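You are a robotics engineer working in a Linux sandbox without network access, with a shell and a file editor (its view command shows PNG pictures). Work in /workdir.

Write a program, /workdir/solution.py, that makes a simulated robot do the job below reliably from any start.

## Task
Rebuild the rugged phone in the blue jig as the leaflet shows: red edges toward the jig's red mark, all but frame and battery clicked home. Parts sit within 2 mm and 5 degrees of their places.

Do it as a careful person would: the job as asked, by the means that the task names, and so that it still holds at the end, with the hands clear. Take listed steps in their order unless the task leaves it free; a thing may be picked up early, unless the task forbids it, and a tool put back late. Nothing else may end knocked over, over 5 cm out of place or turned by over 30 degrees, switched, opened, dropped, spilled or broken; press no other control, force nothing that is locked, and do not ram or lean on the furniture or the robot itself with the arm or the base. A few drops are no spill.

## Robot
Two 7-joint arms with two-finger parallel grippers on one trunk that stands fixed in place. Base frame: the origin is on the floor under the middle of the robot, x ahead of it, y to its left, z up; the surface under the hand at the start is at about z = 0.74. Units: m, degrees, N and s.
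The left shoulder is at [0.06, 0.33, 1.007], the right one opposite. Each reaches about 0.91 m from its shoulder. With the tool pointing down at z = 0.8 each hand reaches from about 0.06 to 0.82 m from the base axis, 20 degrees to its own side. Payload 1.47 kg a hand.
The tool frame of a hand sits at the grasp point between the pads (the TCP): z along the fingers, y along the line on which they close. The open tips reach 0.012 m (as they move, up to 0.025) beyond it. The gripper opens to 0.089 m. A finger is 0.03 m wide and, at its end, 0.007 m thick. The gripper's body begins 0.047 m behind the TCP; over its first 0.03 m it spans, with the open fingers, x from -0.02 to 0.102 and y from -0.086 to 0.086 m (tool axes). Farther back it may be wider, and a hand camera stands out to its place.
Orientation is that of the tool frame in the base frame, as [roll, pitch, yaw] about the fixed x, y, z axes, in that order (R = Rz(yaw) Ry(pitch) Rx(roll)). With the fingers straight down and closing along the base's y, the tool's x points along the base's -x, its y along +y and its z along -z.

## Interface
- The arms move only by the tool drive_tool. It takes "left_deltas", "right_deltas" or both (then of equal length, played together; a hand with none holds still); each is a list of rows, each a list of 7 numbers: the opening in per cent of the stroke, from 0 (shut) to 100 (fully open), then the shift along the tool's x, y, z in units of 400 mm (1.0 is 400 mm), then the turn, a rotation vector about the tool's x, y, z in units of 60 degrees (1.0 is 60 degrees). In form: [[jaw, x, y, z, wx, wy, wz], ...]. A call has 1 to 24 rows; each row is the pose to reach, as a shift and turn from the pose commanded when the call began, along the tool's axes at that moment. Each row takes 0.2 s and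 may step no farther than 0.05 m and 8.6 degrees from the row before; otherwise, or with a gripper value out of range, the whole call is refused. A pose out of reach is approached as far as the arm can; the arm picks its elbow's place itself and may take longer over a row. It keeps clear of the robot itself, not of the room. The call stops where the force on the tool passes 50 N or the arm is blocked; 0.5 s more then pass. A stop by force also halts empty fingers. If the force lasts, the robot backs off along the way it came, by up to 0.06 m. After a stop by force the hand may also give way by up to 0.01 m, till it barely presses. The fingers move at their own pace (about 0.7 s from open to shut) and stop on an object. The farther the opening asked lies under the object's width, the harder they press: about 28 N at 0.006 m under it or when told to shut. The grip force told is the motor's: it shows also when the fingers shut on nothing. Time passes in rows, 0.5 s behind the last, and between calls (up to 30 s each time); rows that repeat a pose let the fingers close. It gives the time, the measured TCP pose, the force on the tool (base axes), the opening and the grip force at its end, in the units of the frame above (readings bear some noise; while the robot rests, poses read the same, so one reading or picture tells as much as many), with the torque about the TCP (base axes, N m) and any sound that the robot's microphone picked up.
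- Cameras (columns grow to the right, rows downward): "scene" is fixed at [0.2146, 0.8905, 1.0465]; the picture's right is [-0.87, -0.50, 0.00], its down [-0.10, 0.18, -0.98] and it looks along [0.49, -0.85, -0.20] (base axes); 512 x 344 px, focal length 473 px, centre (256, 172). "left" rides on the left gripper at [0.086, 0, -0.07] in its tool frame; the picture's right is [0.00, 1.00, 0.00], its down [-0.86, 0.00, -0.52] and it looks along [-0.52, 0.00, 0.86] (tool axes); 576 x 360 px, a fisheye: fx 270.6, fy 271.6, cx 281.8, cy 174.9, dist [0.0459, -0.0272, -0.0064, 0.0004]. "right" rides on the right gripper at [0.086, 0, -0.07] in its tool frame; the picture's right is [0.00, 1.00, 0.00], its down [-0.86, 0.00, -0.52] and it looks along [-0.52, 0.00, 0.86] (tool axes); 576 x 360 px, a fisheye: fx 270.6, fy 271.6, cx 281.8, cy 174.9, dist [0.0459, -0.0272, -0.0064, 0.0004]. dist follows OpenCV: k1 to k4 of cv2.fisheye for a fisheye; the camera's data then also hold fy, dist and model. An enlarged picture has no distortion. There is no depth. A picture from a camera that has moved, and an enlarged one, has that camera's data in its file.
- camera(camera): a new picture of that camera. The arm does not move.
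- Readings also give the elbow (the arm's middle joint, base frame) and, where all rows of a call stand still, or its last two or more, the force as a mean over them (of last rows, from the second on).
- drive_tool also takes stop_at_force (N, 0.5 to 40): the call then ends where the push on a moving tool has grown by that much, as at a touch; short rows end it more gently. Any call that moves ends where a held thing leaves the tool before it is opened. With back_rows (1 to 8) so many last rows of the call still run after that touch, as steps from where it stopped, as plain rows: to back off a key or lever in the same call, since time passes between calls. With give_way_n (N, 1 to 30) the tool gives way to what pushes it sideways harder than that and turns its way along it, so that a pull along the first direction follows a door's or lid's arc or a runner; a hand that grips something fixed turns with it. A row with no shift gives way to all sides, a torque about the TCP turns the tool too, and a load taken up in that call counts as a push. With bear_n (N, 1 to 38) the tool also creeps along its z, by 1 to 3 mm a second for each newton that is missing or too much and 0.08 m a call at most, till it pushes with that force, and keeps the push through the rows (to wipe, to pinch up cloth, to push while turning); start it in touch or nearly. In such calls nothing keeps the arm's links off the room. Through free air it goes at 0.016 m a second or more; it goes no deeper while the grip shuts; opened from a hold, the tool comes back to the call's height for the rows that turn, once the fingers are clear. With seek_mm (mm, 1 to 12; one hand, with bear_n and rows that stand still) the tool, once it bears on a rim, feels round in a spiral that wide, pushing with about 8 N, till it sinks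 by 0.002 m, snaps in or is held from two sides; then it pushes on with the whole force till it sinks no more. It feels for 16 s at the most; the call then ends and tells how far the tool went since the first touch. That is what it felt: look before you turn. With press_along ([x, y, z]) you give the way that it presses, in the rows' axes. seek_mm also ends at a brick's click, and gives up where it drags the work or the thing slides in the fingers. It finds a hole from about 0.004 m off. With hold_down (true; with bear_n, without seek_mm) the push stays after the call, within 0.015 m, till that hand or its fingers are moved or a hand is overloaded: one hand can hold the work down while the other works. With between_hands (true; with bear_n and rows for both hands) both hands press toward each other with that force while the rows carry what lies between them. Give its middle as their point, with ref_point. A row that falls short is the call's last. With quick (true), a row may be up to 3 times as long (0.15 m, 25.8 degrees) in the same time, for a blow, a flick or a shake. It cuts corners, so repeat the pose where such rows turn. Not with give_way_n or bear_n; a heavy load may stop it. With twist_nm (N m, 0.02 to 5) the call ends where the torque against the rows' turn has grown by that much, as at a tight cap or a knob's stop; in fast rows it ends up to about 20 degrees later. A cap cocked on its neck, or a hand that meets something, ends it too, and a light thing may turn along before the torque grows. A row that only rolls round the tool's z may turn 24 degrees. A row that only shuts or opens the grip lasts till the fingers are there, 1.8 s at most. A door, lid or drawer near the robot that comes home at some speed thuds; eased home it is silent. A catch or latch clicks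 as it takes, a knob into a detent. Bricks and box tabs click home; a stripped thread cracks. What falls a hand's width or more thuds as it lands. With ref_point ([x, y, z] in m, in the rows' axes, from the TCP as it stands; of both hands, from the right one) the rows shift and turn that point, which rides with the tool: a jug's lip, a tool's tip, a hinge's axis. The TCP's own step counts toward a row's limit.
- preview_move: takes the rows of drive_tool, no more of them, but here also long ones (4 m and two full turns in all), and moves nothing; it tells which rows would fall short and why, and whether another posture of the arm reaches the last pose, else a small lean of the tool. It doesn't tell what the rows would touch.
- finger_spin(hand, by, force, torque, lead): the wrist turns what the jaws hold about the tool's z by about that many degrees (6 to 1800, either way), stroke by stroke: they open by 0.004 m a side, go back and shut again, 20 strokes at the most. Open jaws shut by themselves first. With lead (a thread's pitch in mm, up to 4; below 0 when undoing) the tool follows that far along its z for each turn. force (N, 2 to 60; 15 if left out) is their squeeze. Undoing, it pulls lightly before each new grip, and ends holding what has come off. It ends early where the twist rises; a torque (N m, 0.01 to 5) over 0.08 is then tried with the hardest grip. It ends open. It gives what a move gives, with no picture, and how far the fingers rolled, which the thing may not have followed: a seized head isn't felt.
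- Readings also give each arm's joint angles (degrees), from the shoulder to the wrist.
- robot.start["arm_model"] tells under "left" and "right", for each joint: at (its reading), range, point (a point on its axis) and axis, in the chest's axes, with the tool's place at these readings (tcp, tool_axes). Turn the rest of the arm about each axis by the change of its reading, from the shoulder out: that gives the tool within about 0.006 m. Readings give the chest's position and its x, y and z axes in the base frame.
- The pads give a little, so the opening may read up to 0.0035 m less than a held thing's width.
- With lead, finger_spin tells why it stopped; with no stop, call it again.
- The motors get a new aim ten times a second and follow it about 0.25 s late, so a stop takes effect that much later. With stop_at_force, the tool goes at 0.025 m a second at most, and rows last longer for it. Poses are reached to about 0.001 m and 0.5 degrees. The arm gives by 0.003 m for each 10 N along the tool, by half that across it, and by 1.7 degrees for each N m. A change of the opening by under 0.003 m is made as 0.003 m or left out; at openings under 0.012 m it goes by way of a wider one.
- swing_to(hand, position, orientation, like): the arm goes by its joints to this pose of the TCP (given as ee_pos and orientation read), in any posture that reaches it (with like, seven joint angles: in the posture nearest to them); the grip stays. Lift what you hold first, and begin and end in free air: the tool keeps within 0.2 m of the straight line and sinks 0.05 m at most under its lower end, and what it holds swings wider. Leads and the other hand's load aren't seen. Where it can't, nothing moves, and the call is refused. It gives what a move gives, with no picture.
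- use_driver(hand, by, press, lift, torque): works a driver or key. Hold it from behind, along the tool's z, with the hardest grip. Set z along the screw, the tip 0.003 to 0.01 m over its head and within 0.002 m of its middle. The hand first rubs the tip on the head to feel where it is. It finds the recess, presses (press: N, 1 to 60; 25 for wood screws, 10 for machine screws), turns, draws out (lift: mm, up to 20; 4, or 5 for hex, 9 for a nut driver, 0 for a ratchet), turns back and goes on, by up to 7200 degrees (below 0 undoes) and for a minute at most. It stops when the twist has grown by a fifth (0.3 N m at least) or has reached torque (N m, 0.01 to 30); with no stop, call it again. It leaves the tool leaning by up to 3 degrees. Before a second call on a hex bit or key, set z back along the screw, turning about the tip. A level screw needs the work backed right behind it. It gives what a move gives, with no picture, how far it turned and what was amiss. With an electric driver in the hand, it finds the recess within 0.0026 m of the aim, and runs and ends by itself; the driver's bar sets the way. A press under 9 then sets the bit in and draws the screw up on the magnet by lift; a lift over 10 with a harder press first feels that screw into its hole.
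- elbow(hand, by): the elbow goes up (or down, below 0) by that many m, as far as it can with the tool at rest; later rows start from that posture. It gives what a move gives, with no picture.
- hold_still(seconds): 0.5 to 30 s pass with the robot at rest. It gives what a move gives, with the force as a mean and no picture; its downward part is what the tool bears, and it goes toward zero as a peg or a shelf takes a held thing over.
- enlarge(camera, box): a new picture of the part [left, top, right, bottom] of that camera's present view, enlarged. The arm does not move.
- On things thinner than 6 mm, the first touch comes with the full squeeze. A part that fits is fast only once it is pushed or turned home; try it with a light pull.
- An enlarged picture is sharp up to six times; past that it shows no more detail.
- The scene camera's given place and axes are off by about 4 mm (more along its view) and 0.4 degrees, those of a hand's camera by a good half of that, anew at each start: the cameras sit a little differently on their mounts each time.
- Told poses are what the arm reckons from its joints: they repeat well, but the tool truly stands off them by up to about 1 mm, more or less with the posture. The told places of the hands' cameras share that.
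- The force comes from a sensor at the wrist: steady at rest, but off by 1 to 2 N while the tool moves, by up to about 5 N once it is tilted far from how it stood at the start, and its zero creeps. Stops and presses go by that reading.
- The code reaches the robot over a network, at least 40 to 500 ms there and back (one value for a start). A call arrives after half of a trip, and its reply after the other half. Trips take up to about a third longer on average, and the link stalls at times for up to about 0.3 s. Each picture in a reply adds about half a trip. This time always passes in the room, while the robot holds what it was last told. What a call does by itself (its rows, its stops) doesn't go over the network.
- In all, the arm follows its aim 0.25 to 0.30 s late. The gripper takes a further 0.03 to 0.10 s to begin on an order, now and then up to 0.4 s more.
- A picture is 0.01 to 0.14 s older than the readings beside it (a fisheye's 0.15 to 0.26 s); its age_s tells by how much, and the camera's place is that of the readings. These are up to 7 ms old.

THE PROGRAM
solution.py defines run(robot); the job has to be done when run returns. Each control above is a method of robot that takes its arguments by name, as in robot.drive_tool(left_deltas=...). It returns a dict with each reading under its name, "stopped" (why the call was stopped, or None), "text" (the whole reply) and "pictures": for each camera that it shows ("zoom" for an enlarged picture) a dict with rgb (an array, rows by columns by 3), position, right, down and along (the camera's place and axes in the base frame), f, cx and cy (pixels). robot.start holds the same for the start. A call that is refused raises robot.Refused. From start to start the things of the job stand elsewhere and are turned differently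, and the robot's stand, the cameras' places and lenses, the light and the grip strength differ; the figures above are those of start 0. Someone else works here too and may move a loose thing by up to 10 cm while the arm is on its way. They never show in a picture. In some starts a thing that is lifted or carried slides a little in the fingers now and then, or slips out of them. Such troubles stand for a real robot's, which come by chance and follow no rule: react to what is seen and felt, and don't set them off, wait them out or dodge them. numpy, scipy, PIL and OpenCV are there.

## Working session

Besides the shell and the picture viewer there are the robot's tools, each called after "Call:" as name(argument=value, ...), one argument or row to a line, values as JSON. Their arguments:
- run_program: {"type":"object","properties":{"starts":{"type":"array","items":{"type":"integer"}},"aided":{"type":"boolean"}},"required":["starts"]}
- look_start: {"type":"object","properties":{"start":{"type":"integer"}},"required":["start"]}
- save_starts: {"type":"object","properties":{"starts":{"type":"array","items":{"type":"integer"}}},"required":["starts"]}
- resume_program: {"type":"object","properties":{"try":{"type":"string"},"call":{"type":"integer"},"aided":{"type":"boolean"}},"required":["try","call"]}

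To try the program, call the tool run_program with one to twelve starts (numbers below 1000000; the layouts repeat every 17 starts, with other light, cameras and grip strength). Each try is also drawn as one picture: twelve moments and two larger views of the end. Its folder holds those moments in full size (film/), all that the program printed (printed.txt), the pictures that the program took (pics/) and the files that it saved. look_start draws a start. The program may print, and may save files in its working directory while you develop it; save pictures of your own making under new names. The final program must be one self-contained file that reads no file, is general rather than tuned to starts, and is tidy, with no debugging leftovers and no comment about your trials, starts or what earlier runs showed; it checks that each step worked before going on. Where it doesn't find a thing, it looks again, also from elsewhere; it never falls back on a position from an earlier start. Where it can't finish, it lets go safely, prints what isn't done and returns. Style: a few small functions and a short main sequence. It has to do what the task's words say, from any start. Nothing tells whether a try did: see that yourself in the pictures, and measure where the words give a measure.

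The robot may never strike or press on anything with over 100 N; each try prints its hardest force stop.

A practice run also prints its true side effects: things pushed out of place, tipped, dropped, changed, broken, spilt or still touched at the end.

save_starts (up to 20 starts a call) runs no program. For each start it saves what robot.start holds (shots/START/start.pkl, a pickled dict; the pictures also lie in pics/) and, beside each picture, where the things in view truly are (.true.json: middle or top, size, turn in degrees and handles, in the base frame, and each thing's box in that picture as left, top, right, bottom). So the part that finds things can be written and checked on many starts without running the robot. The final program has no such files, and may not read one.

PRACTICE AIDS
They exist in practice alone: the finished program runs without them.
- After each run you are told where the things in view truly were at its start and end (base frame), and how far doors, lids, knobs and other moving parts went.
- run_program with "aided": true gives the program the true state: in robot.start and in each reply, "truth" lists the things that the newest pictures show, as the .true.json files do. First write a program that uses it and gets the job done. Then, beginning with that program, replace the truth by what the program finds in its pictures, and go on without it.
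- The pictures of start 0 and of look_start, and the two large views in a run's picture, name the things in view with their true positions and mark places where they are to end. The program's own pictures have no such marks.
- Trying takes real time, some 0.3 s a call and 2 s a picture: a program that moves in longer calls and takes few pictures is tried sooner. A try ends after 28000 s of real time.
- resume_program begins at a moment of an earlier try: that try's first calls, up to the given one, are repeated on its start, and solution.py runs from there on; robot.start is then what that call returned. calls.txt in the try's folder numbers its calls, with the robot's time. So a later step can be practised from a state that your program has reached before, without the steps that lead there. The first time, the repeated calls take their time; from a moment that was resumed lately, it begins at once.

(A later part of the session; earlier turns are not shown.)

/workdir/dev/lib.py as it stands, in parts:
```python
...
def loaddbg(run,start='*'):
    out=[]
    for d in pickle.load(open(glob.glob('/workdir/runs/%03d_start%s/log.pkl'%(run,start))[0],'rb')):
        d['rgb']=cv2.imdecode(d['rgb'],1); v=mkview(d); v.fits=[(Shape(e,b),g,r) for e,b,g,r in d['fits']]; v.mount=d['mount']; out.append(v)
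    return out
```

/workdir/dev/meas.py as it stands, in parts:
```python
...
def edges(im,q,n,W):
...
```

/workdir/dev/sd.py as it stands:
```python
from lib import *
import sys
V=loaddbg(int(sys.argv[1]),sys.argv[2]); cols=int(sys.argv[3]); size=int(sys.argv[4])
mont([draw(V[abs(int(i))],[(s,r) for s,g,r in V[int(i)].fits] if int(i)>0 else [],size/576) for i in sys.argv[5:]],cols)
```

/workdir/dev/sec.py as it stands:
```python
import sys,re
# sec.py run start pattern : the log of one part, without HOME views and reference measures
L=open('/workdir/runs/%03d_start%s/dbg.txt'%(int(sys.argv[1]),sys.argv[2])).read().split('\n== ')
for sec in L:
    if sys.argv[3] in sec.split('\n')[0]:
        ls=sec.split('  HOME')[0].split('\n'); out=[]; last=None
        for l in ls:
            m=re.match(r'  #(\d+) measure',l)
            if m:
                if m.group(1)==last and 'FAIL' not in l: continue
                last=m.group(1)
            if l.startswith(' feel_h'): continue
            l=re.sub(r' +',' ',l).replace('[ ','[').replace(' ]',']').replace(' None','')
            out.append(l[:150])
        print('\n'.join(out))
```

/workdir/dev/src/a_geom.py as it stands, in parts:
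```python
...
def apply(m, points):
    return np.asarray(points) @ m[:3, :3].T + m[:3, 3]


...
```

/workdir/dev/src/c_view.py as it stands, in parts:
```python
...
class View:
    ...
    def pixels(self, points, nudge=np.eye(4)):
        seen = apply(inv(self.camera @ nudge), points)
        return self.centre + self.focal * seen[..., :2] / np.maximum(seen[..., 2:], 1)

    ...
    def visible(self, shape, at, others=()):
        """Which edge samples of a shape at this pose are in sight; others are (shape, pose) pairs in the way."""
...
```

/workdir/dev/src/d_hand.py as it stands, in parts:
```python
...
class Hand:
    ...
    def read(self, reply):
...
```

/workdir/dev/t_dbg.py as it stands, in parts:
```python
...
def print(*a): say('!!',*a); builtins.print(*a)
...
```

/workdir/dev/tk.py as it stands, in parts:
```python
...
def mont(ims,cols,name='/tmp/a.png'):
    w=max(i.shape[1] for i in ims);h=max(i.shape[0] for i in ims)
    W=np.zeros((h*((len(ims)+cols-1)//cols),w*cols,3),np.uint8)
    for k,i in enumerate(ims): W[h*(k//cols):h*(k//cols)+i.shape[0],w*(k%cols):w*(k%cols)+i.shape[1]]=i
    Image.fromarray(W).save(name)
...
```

Call:
resume_program(
  try="runs/020_start4",
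  call=1,
)

```text
start 4: the program ran to its end; ended at 365 s after 244 calls; force stops 0; side effects: none; picture: runs/032_start4/film.png
truly, at the start (base frame, m): screen frame middle [0.644, 0.23, 0.744], turned -94.0 degrees; thick battery middle [0.682, 0.026, 0.755], turned -94.0 degrees; logic board middle [0.508, 0.038, 0.753], turned -94.0 degrees; charging board middle [0.593, 0.032, 0.753], turned -94.0 degrees; main camera middle [0.439, 0.416, 0.754], turned -91.0 degrees; wide camera middle [0.438, 0.364, 0.754], turned -91.0 degrees; earpiece middle [0.495, 0.415, 0.754], turned -91.0 degrees; large shield middle [0.494, 0.363, 0.753], turned -91.0 degrees; small shield middle [0.551, 0.414, 0.753], turned -91.0 degrees; loudspeaker middle [0.55, 0.362, 0.754], turned -91.0 degrees; vibration motor middle [0.607, 0.413, 0.754], turned -91.0 degrees; back shell middle [0.737, 0.209, 0.747], turned -86.0 degrees; lens cover middle [0.606, 0.361, 0.753], turned -91.0 degrees; finger sensor middle [0.663, 0.412, 0.753], turned -91.0 degrees; card hatch middle [0.662, 0.36, 0.753], turned -91.0 degrees; screw pot middle [0.506, 0.497, 0.752], turned -90.0 degrees
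truly, at the end (base frame, m): screen frame middle [0.644, 0.23, 0.744], turned -94.0 degrees; thick battery middle [0.682, 0.026, 0.755], turned -94.0 degrees; logic board middle [0.508, 0.038, 0.753], turned -94.0 degrees; charging board middle [0.593, 0.032, 0.753], turned -94.0 degrees; main camera middle [0.439, 0.416, 0.754], turned -91.0 degrees; wide camera middle [0.438, 0.364, 0.754], turned -91.0 degrees; earpiece middle [0.495, 0.415, 0.754], turned -91.0 degrees; large shield middle [0.494, 0.363, 0.753], turned -91.0 degrees; small shield middle [0.551, 0.414, 0.753], turned -91.0 degrees; loudspeaker middle [0.55, 0.362, 0.754], turned -91.0 degrees; vibration motor middle [0.607, 0.413, 0.754], turned -91.0 degrees; back shell middle [0.737, 0.209, 0.747], turned -86.0 degrees; lens cover middle [0.606, 0.361, 0.753], turned -91.0 degrees; finger sensor middle [0.663, 0.412, 0.753], turned -91.0 degrees; card hatch middle [0.662, 0.36, 0.753], turned -91.0 degrees; long parts board middle [0.551, 0.388, 0.745], turned -91.0 degrees
none mean [ 0.25  0.06 -0.07  0.09  0.04 -0.03 -0.  ] sd [0.19 0.2  0.25 0.1  0.2  0.42 0.35]
d3 mean [ 0.33  0.25  0.08  0.13 -0.15 -0.22  0.01] sd [0.25 0.26 0.28 0.18 0.11 0.51 0.13]
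d6 mean [ 0.21  0.25  0.16  0.08 -0.01  0.06 -0.05] sd [0.28 0.31 0.18 0.12 0.19 0.34 0.14]
d15 mean [ 0.27  0.05  0.13  0.18 -0.06  0.12  0.07] sd [0.19 0.21 0.27 0.13 0.2  0.14 0.16]
lat4 mean [ 0.23 -0.01  0.03  0.01 -0.08 -0.1   0.06] sd [0.24 0.27 0.25 0.3  0.2  0.5  0.21]
```

```bash
cd /workdir/dev; cat > tab.py <<'E'
import sys,re
def sh(m):
    v=[float(x) for x in m[7:].replace('[',' ').replace(']',' ').split()]; return '(%5.2f %5.2f %4.1f)'%(v[1],v[2],v[4])
for f in sys.argv[1:]:
    print(f)
    for sec in open('/workdir/runs/'+f+'/dbg.txt').read().split('\n== ')[1:]:
        name=sec.split()[1][:8]+sec.split()[2][:3]
        for att in sec.split('\n place ')[1:]:
            pl,_,pr=att.partition('\n press ')
            pr,*homes=pr.split('  HOME')
            ms=[l for l in pl.split('\n') if l.startswith('  miss')]
            zs=[float(m) for m in re.findall(r'\n    t\d+ \[\s*\S+\s+\S+\s+(\S+)',pl)]
            rel=[l for l in pr.split('\n') if l.startswith('  miss')]
            pr=pr.split('\n!!')[0]
            F=[float(m) for m in re.findall(r'F \[\s*\S+\s+\S+\s+([-\d.]+)',pr)]
            z=re.findall(r'\n    t\d+ \[\s*\S+\s+\S+\s+(\S+)',pr)
            hs=[sh([l for l in h.split('\n') if l.startswith('  miss')][0]) if '  miss' in h else '-' for h in homes]
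            print('%-11s'%name,'dz',' '.join('%.1f'%(a-min(zs)) for a in zs).ljust(15),'last',sh(ms[-1]) if ms else '','rel',sh(rel[0]) if rel else '-','top',z[:1],'F%2.0f'%max(F+[0]),'S' if 'snap' in pr else '-',*hs)
E
python tab.py 028_start14 028_start13 | tr -d "'[]"
```

```text
028_start14
screenfra   dz 0.1 0.0 0.1     last (-0.24  0.15  0.1) rel (-0.13 -0.02  0.1) top 783. F 0 - (-0.15 -0.34  0.1) (-0.44 -0.17  0.1) (-0.42 -0.51  0.1) (-0.69 -0.38  0.1)
logicboa    dz 0.0             last ( 0.07  0.27  0.1) rel ( 0.14  0.25  0.0) top 789.2 F23 S ( 0.32  0.41  0.1) (-0.23  0.87  0.1) (-0.32 -0.18  0.0) (-0.94  0.32  0.2)
chargingboa dz 0.0 0.4         last (-0.23 -0.11 -0.0) rel ( 0.59 -0.22  0.1) top 789.3 F16 S ( 0.27  0.47 -0.3) ( 0.02  0.64 -0.1) ( 0.16 -0.20 -0.0) (-0.34  0.29 -0.1)
widecam     dz 1.8 0.0 0.1 0.0 last ( 0.26  0.51 -0.1) rel ( 1.84  0.20 -4.4) top  F 0 -
widecam     dz 0.1 0.0 0.2 0.0 last (-0.70 -0.43  0.6) rel (-0.29 -0.39 -1.5) top 794. F12 S (-0.26 -0.00 -2.9) ( 0.10 -0.15 -0.8) (-0.06  0.67 -2.3) ( 0.23  0.03 -1.1)
earpiecet72 dz 0.2 0.1 0.0     last (-0.13  0.02  0.1) rel ( 0.16  0.12 -0.5) top 793.9 F 8 S ( 0.27  0.01  0.1) ( 0.00  0.09  0.1) (-0.03 -0.27  0.3) (-0.07  0.01  0.0)
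maincam     dz 0.2 0.2 0.0 0.2 last (-0.65 -0.03  0.1) rel (-0.27 -0.25 -0.0) top 794.2 F10 S (-0.19  0.01 -0.5) (-0.02 -0.24 -0.5) ( 0.01  0.25 -0.5) ( 0.32  0.01 -0.3)
largeshi    dz 0.0 0.1 0.1 0.2 last ( 0.01 -0.71  0.7) rel (-0.01 -0.34  0.8) top 792.5 F 9 S ( 0.28 -0.03  0.4) ( 0.03  0.31  0.7) ( 0.03 -0.30  0.4) (-0.65  0.04  0.5)
smallshi    dz 0.1 0.2 0.0 0.2 last (-0.12 -0.56 -0.2) rel ( 0.17 -0.29 -0.6) top 792.2 F 9 S ( 0.31  0.00 -0.5) ( 0.03  0.37 -0.3) ( 0.28 -0.24 -0.5) (-0.05  0.06 -0.5)
vibratiomot dz 0.0             last ( 0.06 -0.06  0.1) rel ( 0.07 -0.11 -0.0) top 793.3 F15 S (-0.01  0.01 -0.2) (-0.06 -0.04 -0.1) (-0.02 -0.01 -0.2) (-0.07 -0.03 -0.1)
loudspeat12 dz 0.0 0.1         last ( 0.27  0.14 -0.3) rel ( 0.12 -0.01 -0.2) top 794.4 F 5 S (-0.41 -0.02 -0.3) ( 0.01  0.34 -0.3) ( 0.00 -0.45 -0.3) (-0.32  0.03 -0.4)
thickbat    dz 0.4 1.3 0.0 0.6 last (-0.31 -0.72  0.7) rel (-0.07 -0.03 -0.1) top 793.7 F 0 -
thickbat    dz 0.0 0.4 0.3 0.2 last ( 0.05 -0.10  0.1) rel (-0.04  0.64  0.4) top 793.5 F 0 -
thickbat    dz 0.2 0.1 0.1 0.0 last (-0.34 -0.13  0.0) rel (-0.26  0.50  0.2) top 793.4 F 0 -
thickbat    dz 0.2 0.0         last ( 0.30 -0.10  0.1) rel ( 0.15  0.11  0.2) top 791.7 F 0 - ( 0.43 -0.03  0.4) (-0.34  0.46  0.4) (-0.21 -0.68  0.5) (-0.20  0.07  0.4)
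backshe     dz 0.0 0.2         last (-0.24 -0.15 -0.0) rel (-0.16 -0.09 -0.1) top 797.2 F28 S (-0.01  0.09  0.0) (-0.08  0.40 -0.1) (-0.38 -0.43  0.1) (-1.14  0.05  0.1)
lenscov     dz 0.0             last (-0.07 -0.34 -0.1) rel ( 0.32 -0.15 -0.1) top 801.9 F15 S ( 0.05 -0.07 -0.1) ( 0.01  0.14  0.1) ( 0.02 -0.07 -0.0) ( 0.02  0.01  0.0)
fingersen   dz 0.0             last (-0.29  0.03 -0.2) rel (-0.06 -0.00 -0.0) top 802.3 F 6 S ( 0.32 -0.07 -0.1) (-0.09  0.34 -0.1) (-0.07 -0.37 -0.1) (-0.37  0.02 -0.2)
cardhat     dz 0.3 0.0 0.8 0.0 last ( 0.10  0.19  0.3) rel (-0.09 -0.12  0.2) top 802.2 F26 S ( 0.31 -0.01  0.1) (-0.02  0.46  0.2) (-0.02 -0.33  0.2) (-0.15 -0.01  0.3)
028_start13
screenfra   dz 46.7 0.0        last  rel - top  F 0 -
screenfra   dz 3.7 0.5 0.3 0.0 0.0 last ( 0.80 -0.76 -0.0) rel (-0.15 -0.09 -0.1) top 783.1 F 0 - (-0.19  0.11 -0.1) (-0.48  0.13 -0.0) (-0.33  0.16 -0.1) (-0.80  0.09 -0.0)
logicboa    dz 0.0             last (-0.04 -0.15 -0.0) rel ( 0.02 -0.12 -0.1) top 789. F30 S ( 0.27  0.00  0.0) (-0.41  0.40  0.1) (-0.33 -0.44 -0.0) (-0.95 -0.05 -0.0)
chargingboa dz 0.0 0.1         last ( 0.14  0.26  0.2) rel ( 0.90  0.23 -0.1) top 789.2 F17 S ( 0.67  0.12 -0.2) ( 0.20  0.12 -0.2) ( 0.35 -0.18 -0.1) (-0.29  0.06 -0.3)
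widecam     dz 2.0 0.0 0.2 2.4 last (-0.06 -0.92  0.4) rel (-0.65 -0.01 -2.9) top 793.8 F47 -
widecam     dz 0.0             last ( 0.26  0.24 -0.2) rel (-0.17 -0.13 -2.3) top 793.9 F 9 S (-0.46 -0.04 -2.3) ( 0.10 -0.29 -0.7) (-0.02  0.49 -2.2) ( 0.21  0.03 -1.2)
earpiecet55 dz 0.2 0.1 0.1 0.0 last ( 0.02 -0.13  0.3) rel ( 0.30  0.02  0.3) top 793.6 F12 S ( 0.06  0.02  0.2) (-0.01  0.07  0.0) (-0.01  0.10 -0.2) (-0.06 -0.02  0.2)
maincam     dz 0.0             last (-0.12 -0.29  0.2) rel (-0.14 -0.44  0.1) top 794. F 8 S (-0.35  0.02  0.1) (-0.03 -0.38  0.2) ( 0.04  0.35  0.0) ( 0.01  0.01  0.2)
largeshi    dz 0.0 0.1 0.2 0.1 last (-0.05  0.26 -0.6) rel (-0.07 -0.28 -0.7) top 792.1 F10 S ( 0.09 -0.01 -1.6) ( 0.02  0.17 -0.7) ( 0.07 -0.09 -0.8) (-0.71 -0.04 -0.6)
smallshi    dz 0.0             last ( 0.22 -0.03 -0.1) rel ( 0.13 -0.11  1.2) top 792.2 F15 S (-0.04 -0.02  1.3) ( 0.01  0.26  1.3) (-0.02 -0.09  1.2) (-0.03 -0.02  1.2)
vibratiomot dz 0.0             last ( 0.27 -0.12 -0.0) rel ( 0.29 -0.14  0.1) top 793. F12 S (-0.13 -0.02  0.2) (-0.02  0.13  0.2) (-0.00  0.09  0.2) ( 0.09 -0.07  0.3)
loudspeat98 dz 0.1 0.0         last (-0.24  0.07  0.4) rel (-0.11  0.05  0.3) top 794.5 F 8 S ( 0.24  0.05  0.1) (-0.12  0.38  0.5) (-0.09 -0.39  0.3) ( 0.04 -0.04  0.4)
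thickbat    dz 0.3 0.0 0.3 1.0 last (-7.10  1.34  0.5) rel (-4.82  1.24 -0.1) top  F 0 -
thickbat    dz 0.0 0.0         last (-0.31 -0.07  0.1) rel (-1.75  0.35  0.0) top 793.8 F 0 -
thickbat    dz 0.2 0.2 0.2 0.0 last ( 0.35 -0.75  0.1) rel ( 0.47 -0.04 -0.3) top 791.9 F 0 - ( 0.20 -0.35 -0.4) ( 0.13 -0.02 -0.4) ( 0.20 -0.47 -0.1) ( 0.11 -0.34 -0.0)
backshe     dz 0.0 0.0         last ( 0.06  0.17  0.0) rel ( 0.32  0.24  0.0) top 797.6 F31 S ( 0.20 -0.39  0.0) ( 0.07  0.22 -0.1) ( 0.16 -0.58  0.1) (-0.86 -0.31  0.0)
lenscov     dz 0.1 0.0         last (-0.13 -0.26  0.3) rel ( 0.77 -0.36  0.1) top 802. F20 S (-0.12  0.04  0.3) ( 0.00  0.04  0.5) ( 0.54  0.02  0.6) ( 0.01  0.03  0.4)
fingersen   dz 1.5 1.8 1.6 0.0 last ( 2.07 -0.26  0.3) rel ( 2.36 -0.35  0.0) top  F 0 -
fingersen   dz 0.0             last ( 0.29  0.04 -0.1) rel ( 0.58  0.12  0.0) top 801.9 F11 S ( 0.16  0.01 -0.0) ( 0.00  0.22 -0.0) ( 0.01 -0.15  0.0) (-0.38  0.00 -0.0)
cardhat     dz 0.0 0.0         last ( 0.09  0.03  0.5) rel ( 0.16 -0.37  0.4) top 802. F25 S ( 0.09  0.00  0.5) (-0.09  0.38  0.5) (-0.01 -0.27  0.6) (-0.19  0.01  0.5)
```

```bash
cd /workdir/dev; cat > zoom.py <<'E'
from lib import *
import sys
# zoom.py run start cols half_mm idx... : crops round the first fitted shape
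V=loaddbg(int(sys.argv[1]),sys.argv[2]); cols=int(sys.argv[3]); half=float(sys.argv[4]); ims=[]
for i in sys.argv[5:]:
    v=V[abs(int(i))]; s,g,r=v.fits[0]; c=apply(r,[0,0,np.median(s.edges[:,2])]); p=v.pixels(c); h=half*v.focal/np.linalg.norm(c-v.camera[:3,3]); k=200/h
    M=np.array([[k,0,200-k*p[0]],[0,k,200-k*p[1]]]); im=cv2.warpAffine(v.rgb,M,(400,400),flags=cv2.INTER_CUBIC)
    im=np.uint8(np.clip((im/np.percentile(im[100:300,100:300],97))**0.6*255,0,255))
    if int(i)>0:
        for q in v.pixels(apply(r,s.edges[v.visible(s,r)][:,:3])): cv2.circle(im,tuple(int(a*16) for a in M@[*q,1]),16,(0,255,0),-1,cv2.LINE_AA,4)
    cv2.putText(im,str(v.tag),(4,14),0,0.45,(255,255,0),1); ims.append(im)
mont(ims,cols)
E
python zoom.py 28 13 4 10 57 -57 58 -58 69 -69 70 71
```

```text
(no output)
```

View /tmp/a.png

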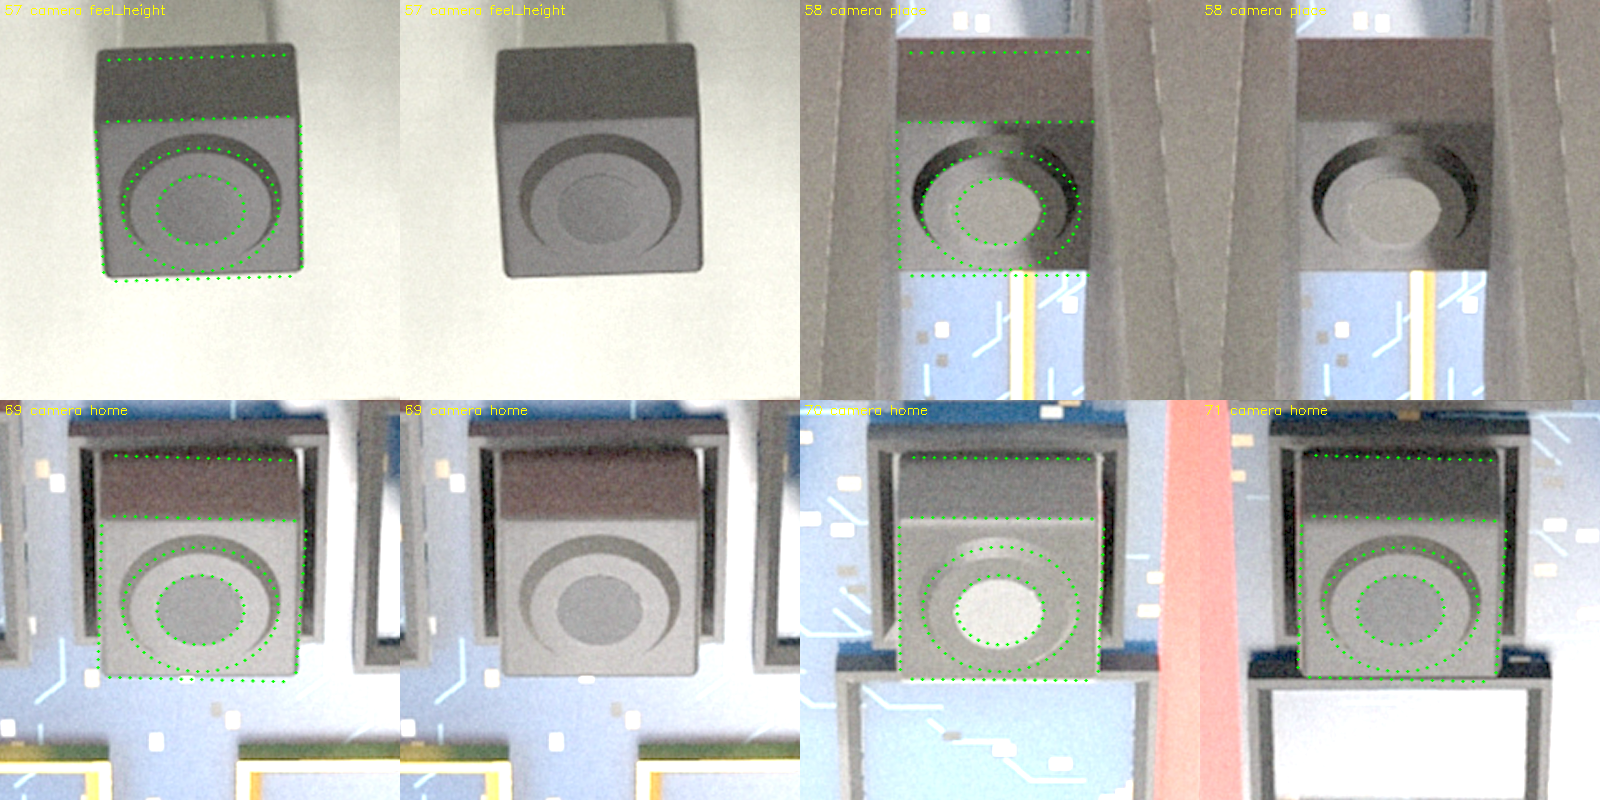

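```bash
cd /workdir/dev; cat refine.py; python sec.py 28 13 battery | grep -v "^ t.*w0.0"; python sec.py 28 13 sensor | head -30
```

```text
from lib import *
from scipy.optimize import least_squares
def refine(fn,par,groups,sig=(.4,.4,.4,.15,.1,.1),reaches=(8,6,4,3,2,2),psig=3,gs=(3,3,3,2,.1,.1),quiet=False):
    """groups: list of (views,pose,others)"""
    names=list(par); p0=np.array([par[k] for k in names],float)+1e-3*np.random.RandomState(0).rand(len(names))
    VV=[(g,v) for g,G in enumerate(groups) for v in G[0]]
    nP,nG=len(names),len(groups); x=np.zeros(nP+6*nG+6*len(VV))
    pri=np.r_[np.full(nP,psig),np.tile(gs,nG),np.tile(sig,len(VV))]
    def at(x,i):
        g=VV[i][0]; return groups[g][1]@nudge(x[nP+6*g:nP+6*g+6])@nudge(x[nP+6*nG+6*i:][:6])
    sh=lambda x:fn(**dict(zip(names,p0+x[:nP])))
    for R in reaches:
        S=sh(x); dS=[(sh(x+1e-5*e).edges[:,:3]-S.edges[:,:3])/1e-5 for e in np.eye(len(x))[:nP]]
        A=[];b=[];w=[]
        for i,(g,v) in enumerate(VV):
            m=at(x,i); ok=v.visible(S,m,groups[g][2]); e=S.edges[ok]
            if len(e)<5: continue
            q=v.pixels(apply(m,e[:,:3])); pl,n,ww=nearest_edges(v,q,v.pixels(apply(m,e[:,:3]+.1*np.cross(UP,e[:,3:6]))),R)
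            J=np.zeros((len(e),len(x)))
            for k in range(nP): J[:,k]=((v.pixels(apply(m,e[:,:3]+.01*dS[k][ok]))-q)*n).sum(1)*100
            for k in range(6):
                J[:,nP+6*g+k]=J[:,nP+6*nG+6*i+k]=((v.pixels(apply(m@nudge(np.eye(6)[k]*.01),e[:,:3]))-q)*n).sum(1)*100
            A.append(J);b.append(((pl-q)*n).sum(1));w.append(ww)
        A=np.vstack(A);b=np.concatenate(b);w=np.concatenate(w); d=np.zeros(len(x)); P=2/pri**2
        for _ in range(5):
            t=w/(1+((b-A@d)/(R/3))**2); d=np.linalg.solve(A.T*t@A+np.diag(P),A.T*t@b-P*x)
        x+=d
    r=b-A@d
    print({k:round(float(a),2) for k,a in zip(names,p0+x[:nP])},'share %.2f mad %.2f'%(np.mean((w>.3)&(abs(r)<1.2)),np.median(abs(r[w>.3]))))
    if not quiet:
        for g in range(nG): print('  group',six(groups[g][1]@nudge(x[nP+6*g:nP+6*g+6])))
    return sh(x),[at(x,i) for i in range(len(VV))]
install thick battery t1065 J [28. 20. -8. 120. 4. 41. -73.]
 rec all 0.86 [615. 35. 751. 90.] | 0.56 [634. 139. 751. -94.] | 0.50 [638. 170. 751. -4.] | 0.49 [810. 281. 751. -180.]
 rec #137 0.85 [616. 35. 751. 92.]
 pick thick battery t1072 J [52. 14. -22. 108. -19. 34. 45.] 0.0
 z 752.40
 #138 measure [616.57 33.77 752.49 90.91 -0.05 0.01] d [-1.01 -0.26 0.09 -0.87] 0.67 0.72
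 held [0.13 0. -26.81 0. -0. 0.] w50.0
 place thick battery t1091 J [46. 45. -24. 85. 20. 54. 107.]
 #139 measure [524.91 198.34 767.14 89.72 -0.39 -0.25] d [-0.63 -0.17 0.04 -0.17] 0.63 0.73
 miss 1.27 [-1.23 0.2 7.41 0.07 -0.29 -0.24]
 t1103 [524.4 200.6 788.2 89.6 -0.1 0.1] F [0.1 0.1 0.7] w50.0 touch
 #140 measure [524.36 199.79 761.42 89.43 -0.56 -0.07] d [-0.89 -0.01 0.03 -0.17] 0.64 0.70
 miss 0.71 [0.28 0.53 1.63 -0.23 -0.44 -0.06]
 t1110 [524.7 200.6 787.9 90.1 -0.1 0.1] F [-0.5 0.2 1.4] w50.0 touch
 #141 measure [525.72 199.01 759.51 89.9 -0.07 0.03] d [-1.67 -1.07 0. -0.2] 0.55 0.53
 miss 1.18 [-0.61 -0.88 -0.13 0.23 0.04 0.03]
 t1115 [524.1 201. 788.2 89.6 0.1 -0.2] F [-0.1 0. 0.9] w50.0 touch
 #142 measure [525.46 206.04 759.53 89.53 -0.06 -0.18] d [4.87 -1.22 0.01 -0.07] 0.56 0.73
 miss 6.60 [6.53 -0.4 -0.28 -0.11 0.04 -0.17]
 t1121 [524. 194.3 788.9 90.3 -0.2 0.2] F [-0.3 0. 0.6] w50.0 touch
 #143 measure [523.68 192.48 759.55 90.18 -0.28 0.14] d [-1.84 0.23 0.04 -0.12] 0.51 0.54
 miss 7.48 [-7.1 1.34 -0.16 0.52 -0.2 0.14]
 press thick battery t1124 J [46. 19. -30. 125. 15. 39. 96.]
 #144 measure [523.77 194.6 759.7 89.59 -0.21 0.05] d [-4.98 1.25 -0.01 -0.07] 0.61 0.58
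 miss 5.00 [-4.82 1.24 0.06 -0.05 -0.13 0.06]
!! thick battery: it lies beside its seat
 rec #145 0.81 [524. 194. 760. 89.]
 pick thick battery t1134 J [53. -18. -34. 139. -39. 32. 48.] 0.0
 z 761.60
 #146 measure [524.32 195.86 761.6 89.73 -0.23 0.06] d [2.08 -0.51 0.01 0.89] 0.61 0.58
 held [0.11 0. -26.5 0. -0. 0.] w50.4
 place thick battery t1152 J [46. 20. -30. 125. 15. 39. 95.]
 #147 measure [525.41 199.21 767.68 89.88 0.06 0.09] d [0.21 -0.51 -0.02 -0.02] 0.52 0.56
 miss 0.56 [-0.37 -0.28 7.96 0.22 0.17 0.1]
 t1164 [525. 198.9 788.2 89.4 0.3 -0.2] F [-0.5 0.3 0.2] w50.4 touch
 #148 measure [525.43 199.57 761.68 89.48 0.15 -0.13] d [0.43 -0.33 -0.02 0.08] 0.49 0.59
 miss 0.46 [0.06 -0.36 2.01 -0.19 0.26 -0.13]
 t1170 [524.7 198.8 788.2 89.9 0.1 0.2] F [-0.5 0.3 0.8] w50.4 touch
 #149 measure [524.92 199.29 761.68 89.95 -0.04 0.26] d [0.33 -0.31 -0.02 0.05] 0.51 0.54
 miss 0.39 [-0.31 -0.07 1.98 0.15 0.07 0.27]
 press thick battery t1174 J [45. 19. -29. 125. 16. 39. 94.]
 #150 measure [524.71 197.82 759.68 89.82 -0.37 -0.03] d [-1.78 0.13 -0.01 0.02] 0.62 0.65
 miss 1.79 [-1.75 0.35 0.07 0.02 -0.29 -0.01]
!! thick battery: it did not go home
 rec #151 0.82 [525. 197. 760. 89.]
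 pick thick battery t1190 J [52. -19. -33. 140. -39. 31. 47.] 0.0
 z 760.80
 #152 measure [525.4 199.05 760.85 90.1 -0.13 -0.02] d [1.87 -0.52 0.05 1.05] 0.64 0.52
 held [-0.65 0. -26.95 0. -0. 0.] w50.0
 place thick battery t1208 J [44. 20. -29. 125. 16. 38. 94.]
 #153 measure [525.13 199.87 767.64 89.95 -0.28 -0.04] d [1.48 -0.53 -0. -0.15] 0.51 0.53
 miss 0.58 [0.17 0.54 7.99 0.02 -0.16 -0.05]
 t1219 [525.6 198.6 787.8 90.1 -0.1 0.1] F [-0.9 0.6 0.8] w50.0 touch
 #154 measure [526.29 198.35 759.52 90.24 -0.16 0.07] d [0.45 -0.74 0.01 0.14] 0.55 0.61
 miss 1.61 [-1.27 -0.74 -0.15 0.29 -0.05 0.07]
 t1225 [525.2 199.8 787.8 89.6 -0.1 -0.] F [-0.7 0.2 0.1] w50.0 touch
 #155 measure [526.24 199.85 759.52 89.81 -0.15 -0.02] d [0.76 -1.04 0.01 0.21] 0.57 0.60
 miss 0.66 [-0.12 -0.6 -0.1 -0.09 -0.05 -0.01]
 t1230 [524. 200.2 787.8 90.1 0.1 -0.5] F [-0.6 0.4 0.] w50.0 touch
 #156 measure [524.4 199.98 759.53 90.26 0.08 -0.5] d [0.39 -0.15 0.02 0.16] 0.57 0.55
 miss 0.63 [0.02 0.56 -0.1 0.16 0.18 -0.5]
 t1236 [525.1 200.5 787.6 89.9 -0. 0.1] F [-0.8 0.3 0.6] w50.0 touch
 #157 measure [526.07 200.46 759.52 90.09 -0.04 0.07] d [0.61 -1.01 0.02 0.19] 0.55 0.50
 miss 0.88 [0.35 -0.75 -0.2 0.11 0.05 0.08]
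 press thick battery t1240 J [44. 19. -29. 125. 15. 39. 95.]
 #158 measure [525.22 200.59 759.79 89.65 -0.08 -0.01] d [0.48 0.09 0.07 -0.33] 0.87 0.86
 miss 0.62 [0.47 -0.04 0.17 -0.31 -0.03 -0.01]

install finger sensor t1459 J [6. 14. 2. 127. -1. 40. -82.]
 rec all 0.59 [713. 423. 751. 90.] | 0.23 [869. 350. 751. 90.] | 0.21 [837. 567. 751. 90.] | 0.12 [870. 344. 751. 90.]
 rec #183 0.85 [713. 424. 751. 90.]
 pick finger sensor t1466 J [-3. 0. -7. 125. 12. 25. -20.] 0.0
 t1474 [713.5 423.9 781. 89.9 -0.1 0.2] F [-0.7 0.5 0.2] w0.0 touch
 z 752.40
 #184 measure [713.15 424.3 752.42 90. -0.01 0.] d [0.38 0.21 0.02 -0.] 0.77 0.89
 held [-0.28 0. -25.68 0. -0. 0.] w12.8
 place finger sensor t1484 J [3. 50. -16. 74. 14. 58. 74.]
 #185 measure [525.39 235.36 782.63 89.9 -0.47 -0.02] d [-0.18 -0.29 0.01 -0.] 0.62 0.79
 miss 1.74 [-1.68 -0.51 9.26 -0.25 -0.37 -0.03]
 t1496 [524.6 237.5 800.7 89.8 -0.3 -0.4] F [-0.7 -1.6 0.] w12.8 touch
 #186 measure [525.3 236.4 774.4 89.8 -0.35 -0.38] d [-0.68 -0.52 0. -0.] 0.64 0.79
 miss 0.70 [-0.7 -0.02 1.13 -0.16 -0.27 -0.39]
 t1502 [525. 237.7 801. 89.8 -0. 0.2] F [-1.5 -2.2 0.3] w12.8 touch
 #187 measure [525.37 236.14 774.4 89.8 -0.05 0.22] d [-1.28 -0.47 0.01 -0.] 0.57 0.79
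 miss 0.85 [-0.84 -0.11 1.14 -0.2 0.03 0.21]
 t1507 [524.5 237.7 800.8 89.8 -0.4 0.] F [0. -1.5 0.1] w12.8 touch
 #188 measure [525. 235.98 774.4 89.8 -0.45 0.03] d [-1.25 -0.51 0. -0.] 0.58 0.74
 miss 1.05 [-1.04 0.2 1.06 -0.18 -0.34 0.02]
 t1513 [524.9 239. 799.2 90.3 -0.4 -0.] F [-0.8 0.7 0.4] w12.8 touch
 #189 measure [525.5 238.92 774.42 90.3 -0.49 -0.02] d [0.36 -0.6 0.03 -0.] 0.65 0.94
 miss 2.09 [2.07 -0.26 1. 0.33 -0.36 -0.02]
 press finger sensor t1517 J [27. 15. -16. 127. 7. 39. 96.]
 #190 measure [525.41 239.33 774.63 89.97 -0.11 -0.] d [2.48 -0.17 0.02 -0.] 0.83 0.90
 miss 2.39 [2.36 -0.35 1.28 0.04 -0. -0.]
!! finger sensor: it lies beside its seat
 rec #191 0.75 [525. 239. 775. 90.]
 pick finger sensor t1527 J [33. -22. -20. 145. -30. 28. 36.] 0.0
 t1535 [525.6 238.4 802.3 89.9 0.2 -0.1] F [-0.5 0.2 0.4] w0.0 touch
```

```bash
cd /workdir/dev; python - <<'E'
from lib import *
for s in (13,14):
    V=loaddbg(28,s); d={}
    for i,v in enumerate(V): d.setdefault(v.tag.split(' ',1)[1],[]).append(i)
    print(s,{k:(v[0],len(v)) for k,v in d.items() if 'home' in k})
E
python sd.py 28 13 3 530 138 -138 142 159 160 161
```

```text
13 {'frame home': (31, 4), 'board home': (40, 8), 'camera home': (69, 8), 'earpiece home': (81, 4), 'shield home': (105, 8), 'motor home': (123, 4), 'loudspeaker home': (133, 4), 'battery home': (159, 4), 'shell home': (169, 4), 'cover home': (179, 4), 'sensor home': (196, 4), 'hatch home': (206, 4)}
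14 {'frame home': (28, 4), 'board home': (37, 8), 'camera home': (111, 8), 'earpiece home': (122, 4), 'shield home': (147, 8), 'motor home': (171, 4), 'loudspeaker home': (181, 4), 'battery home': (221, 4), 'shell home': (232, 4), 'cover home': (244, 4), 'sensor home': (256, 4), 'hatch home': (290, 4)}
```

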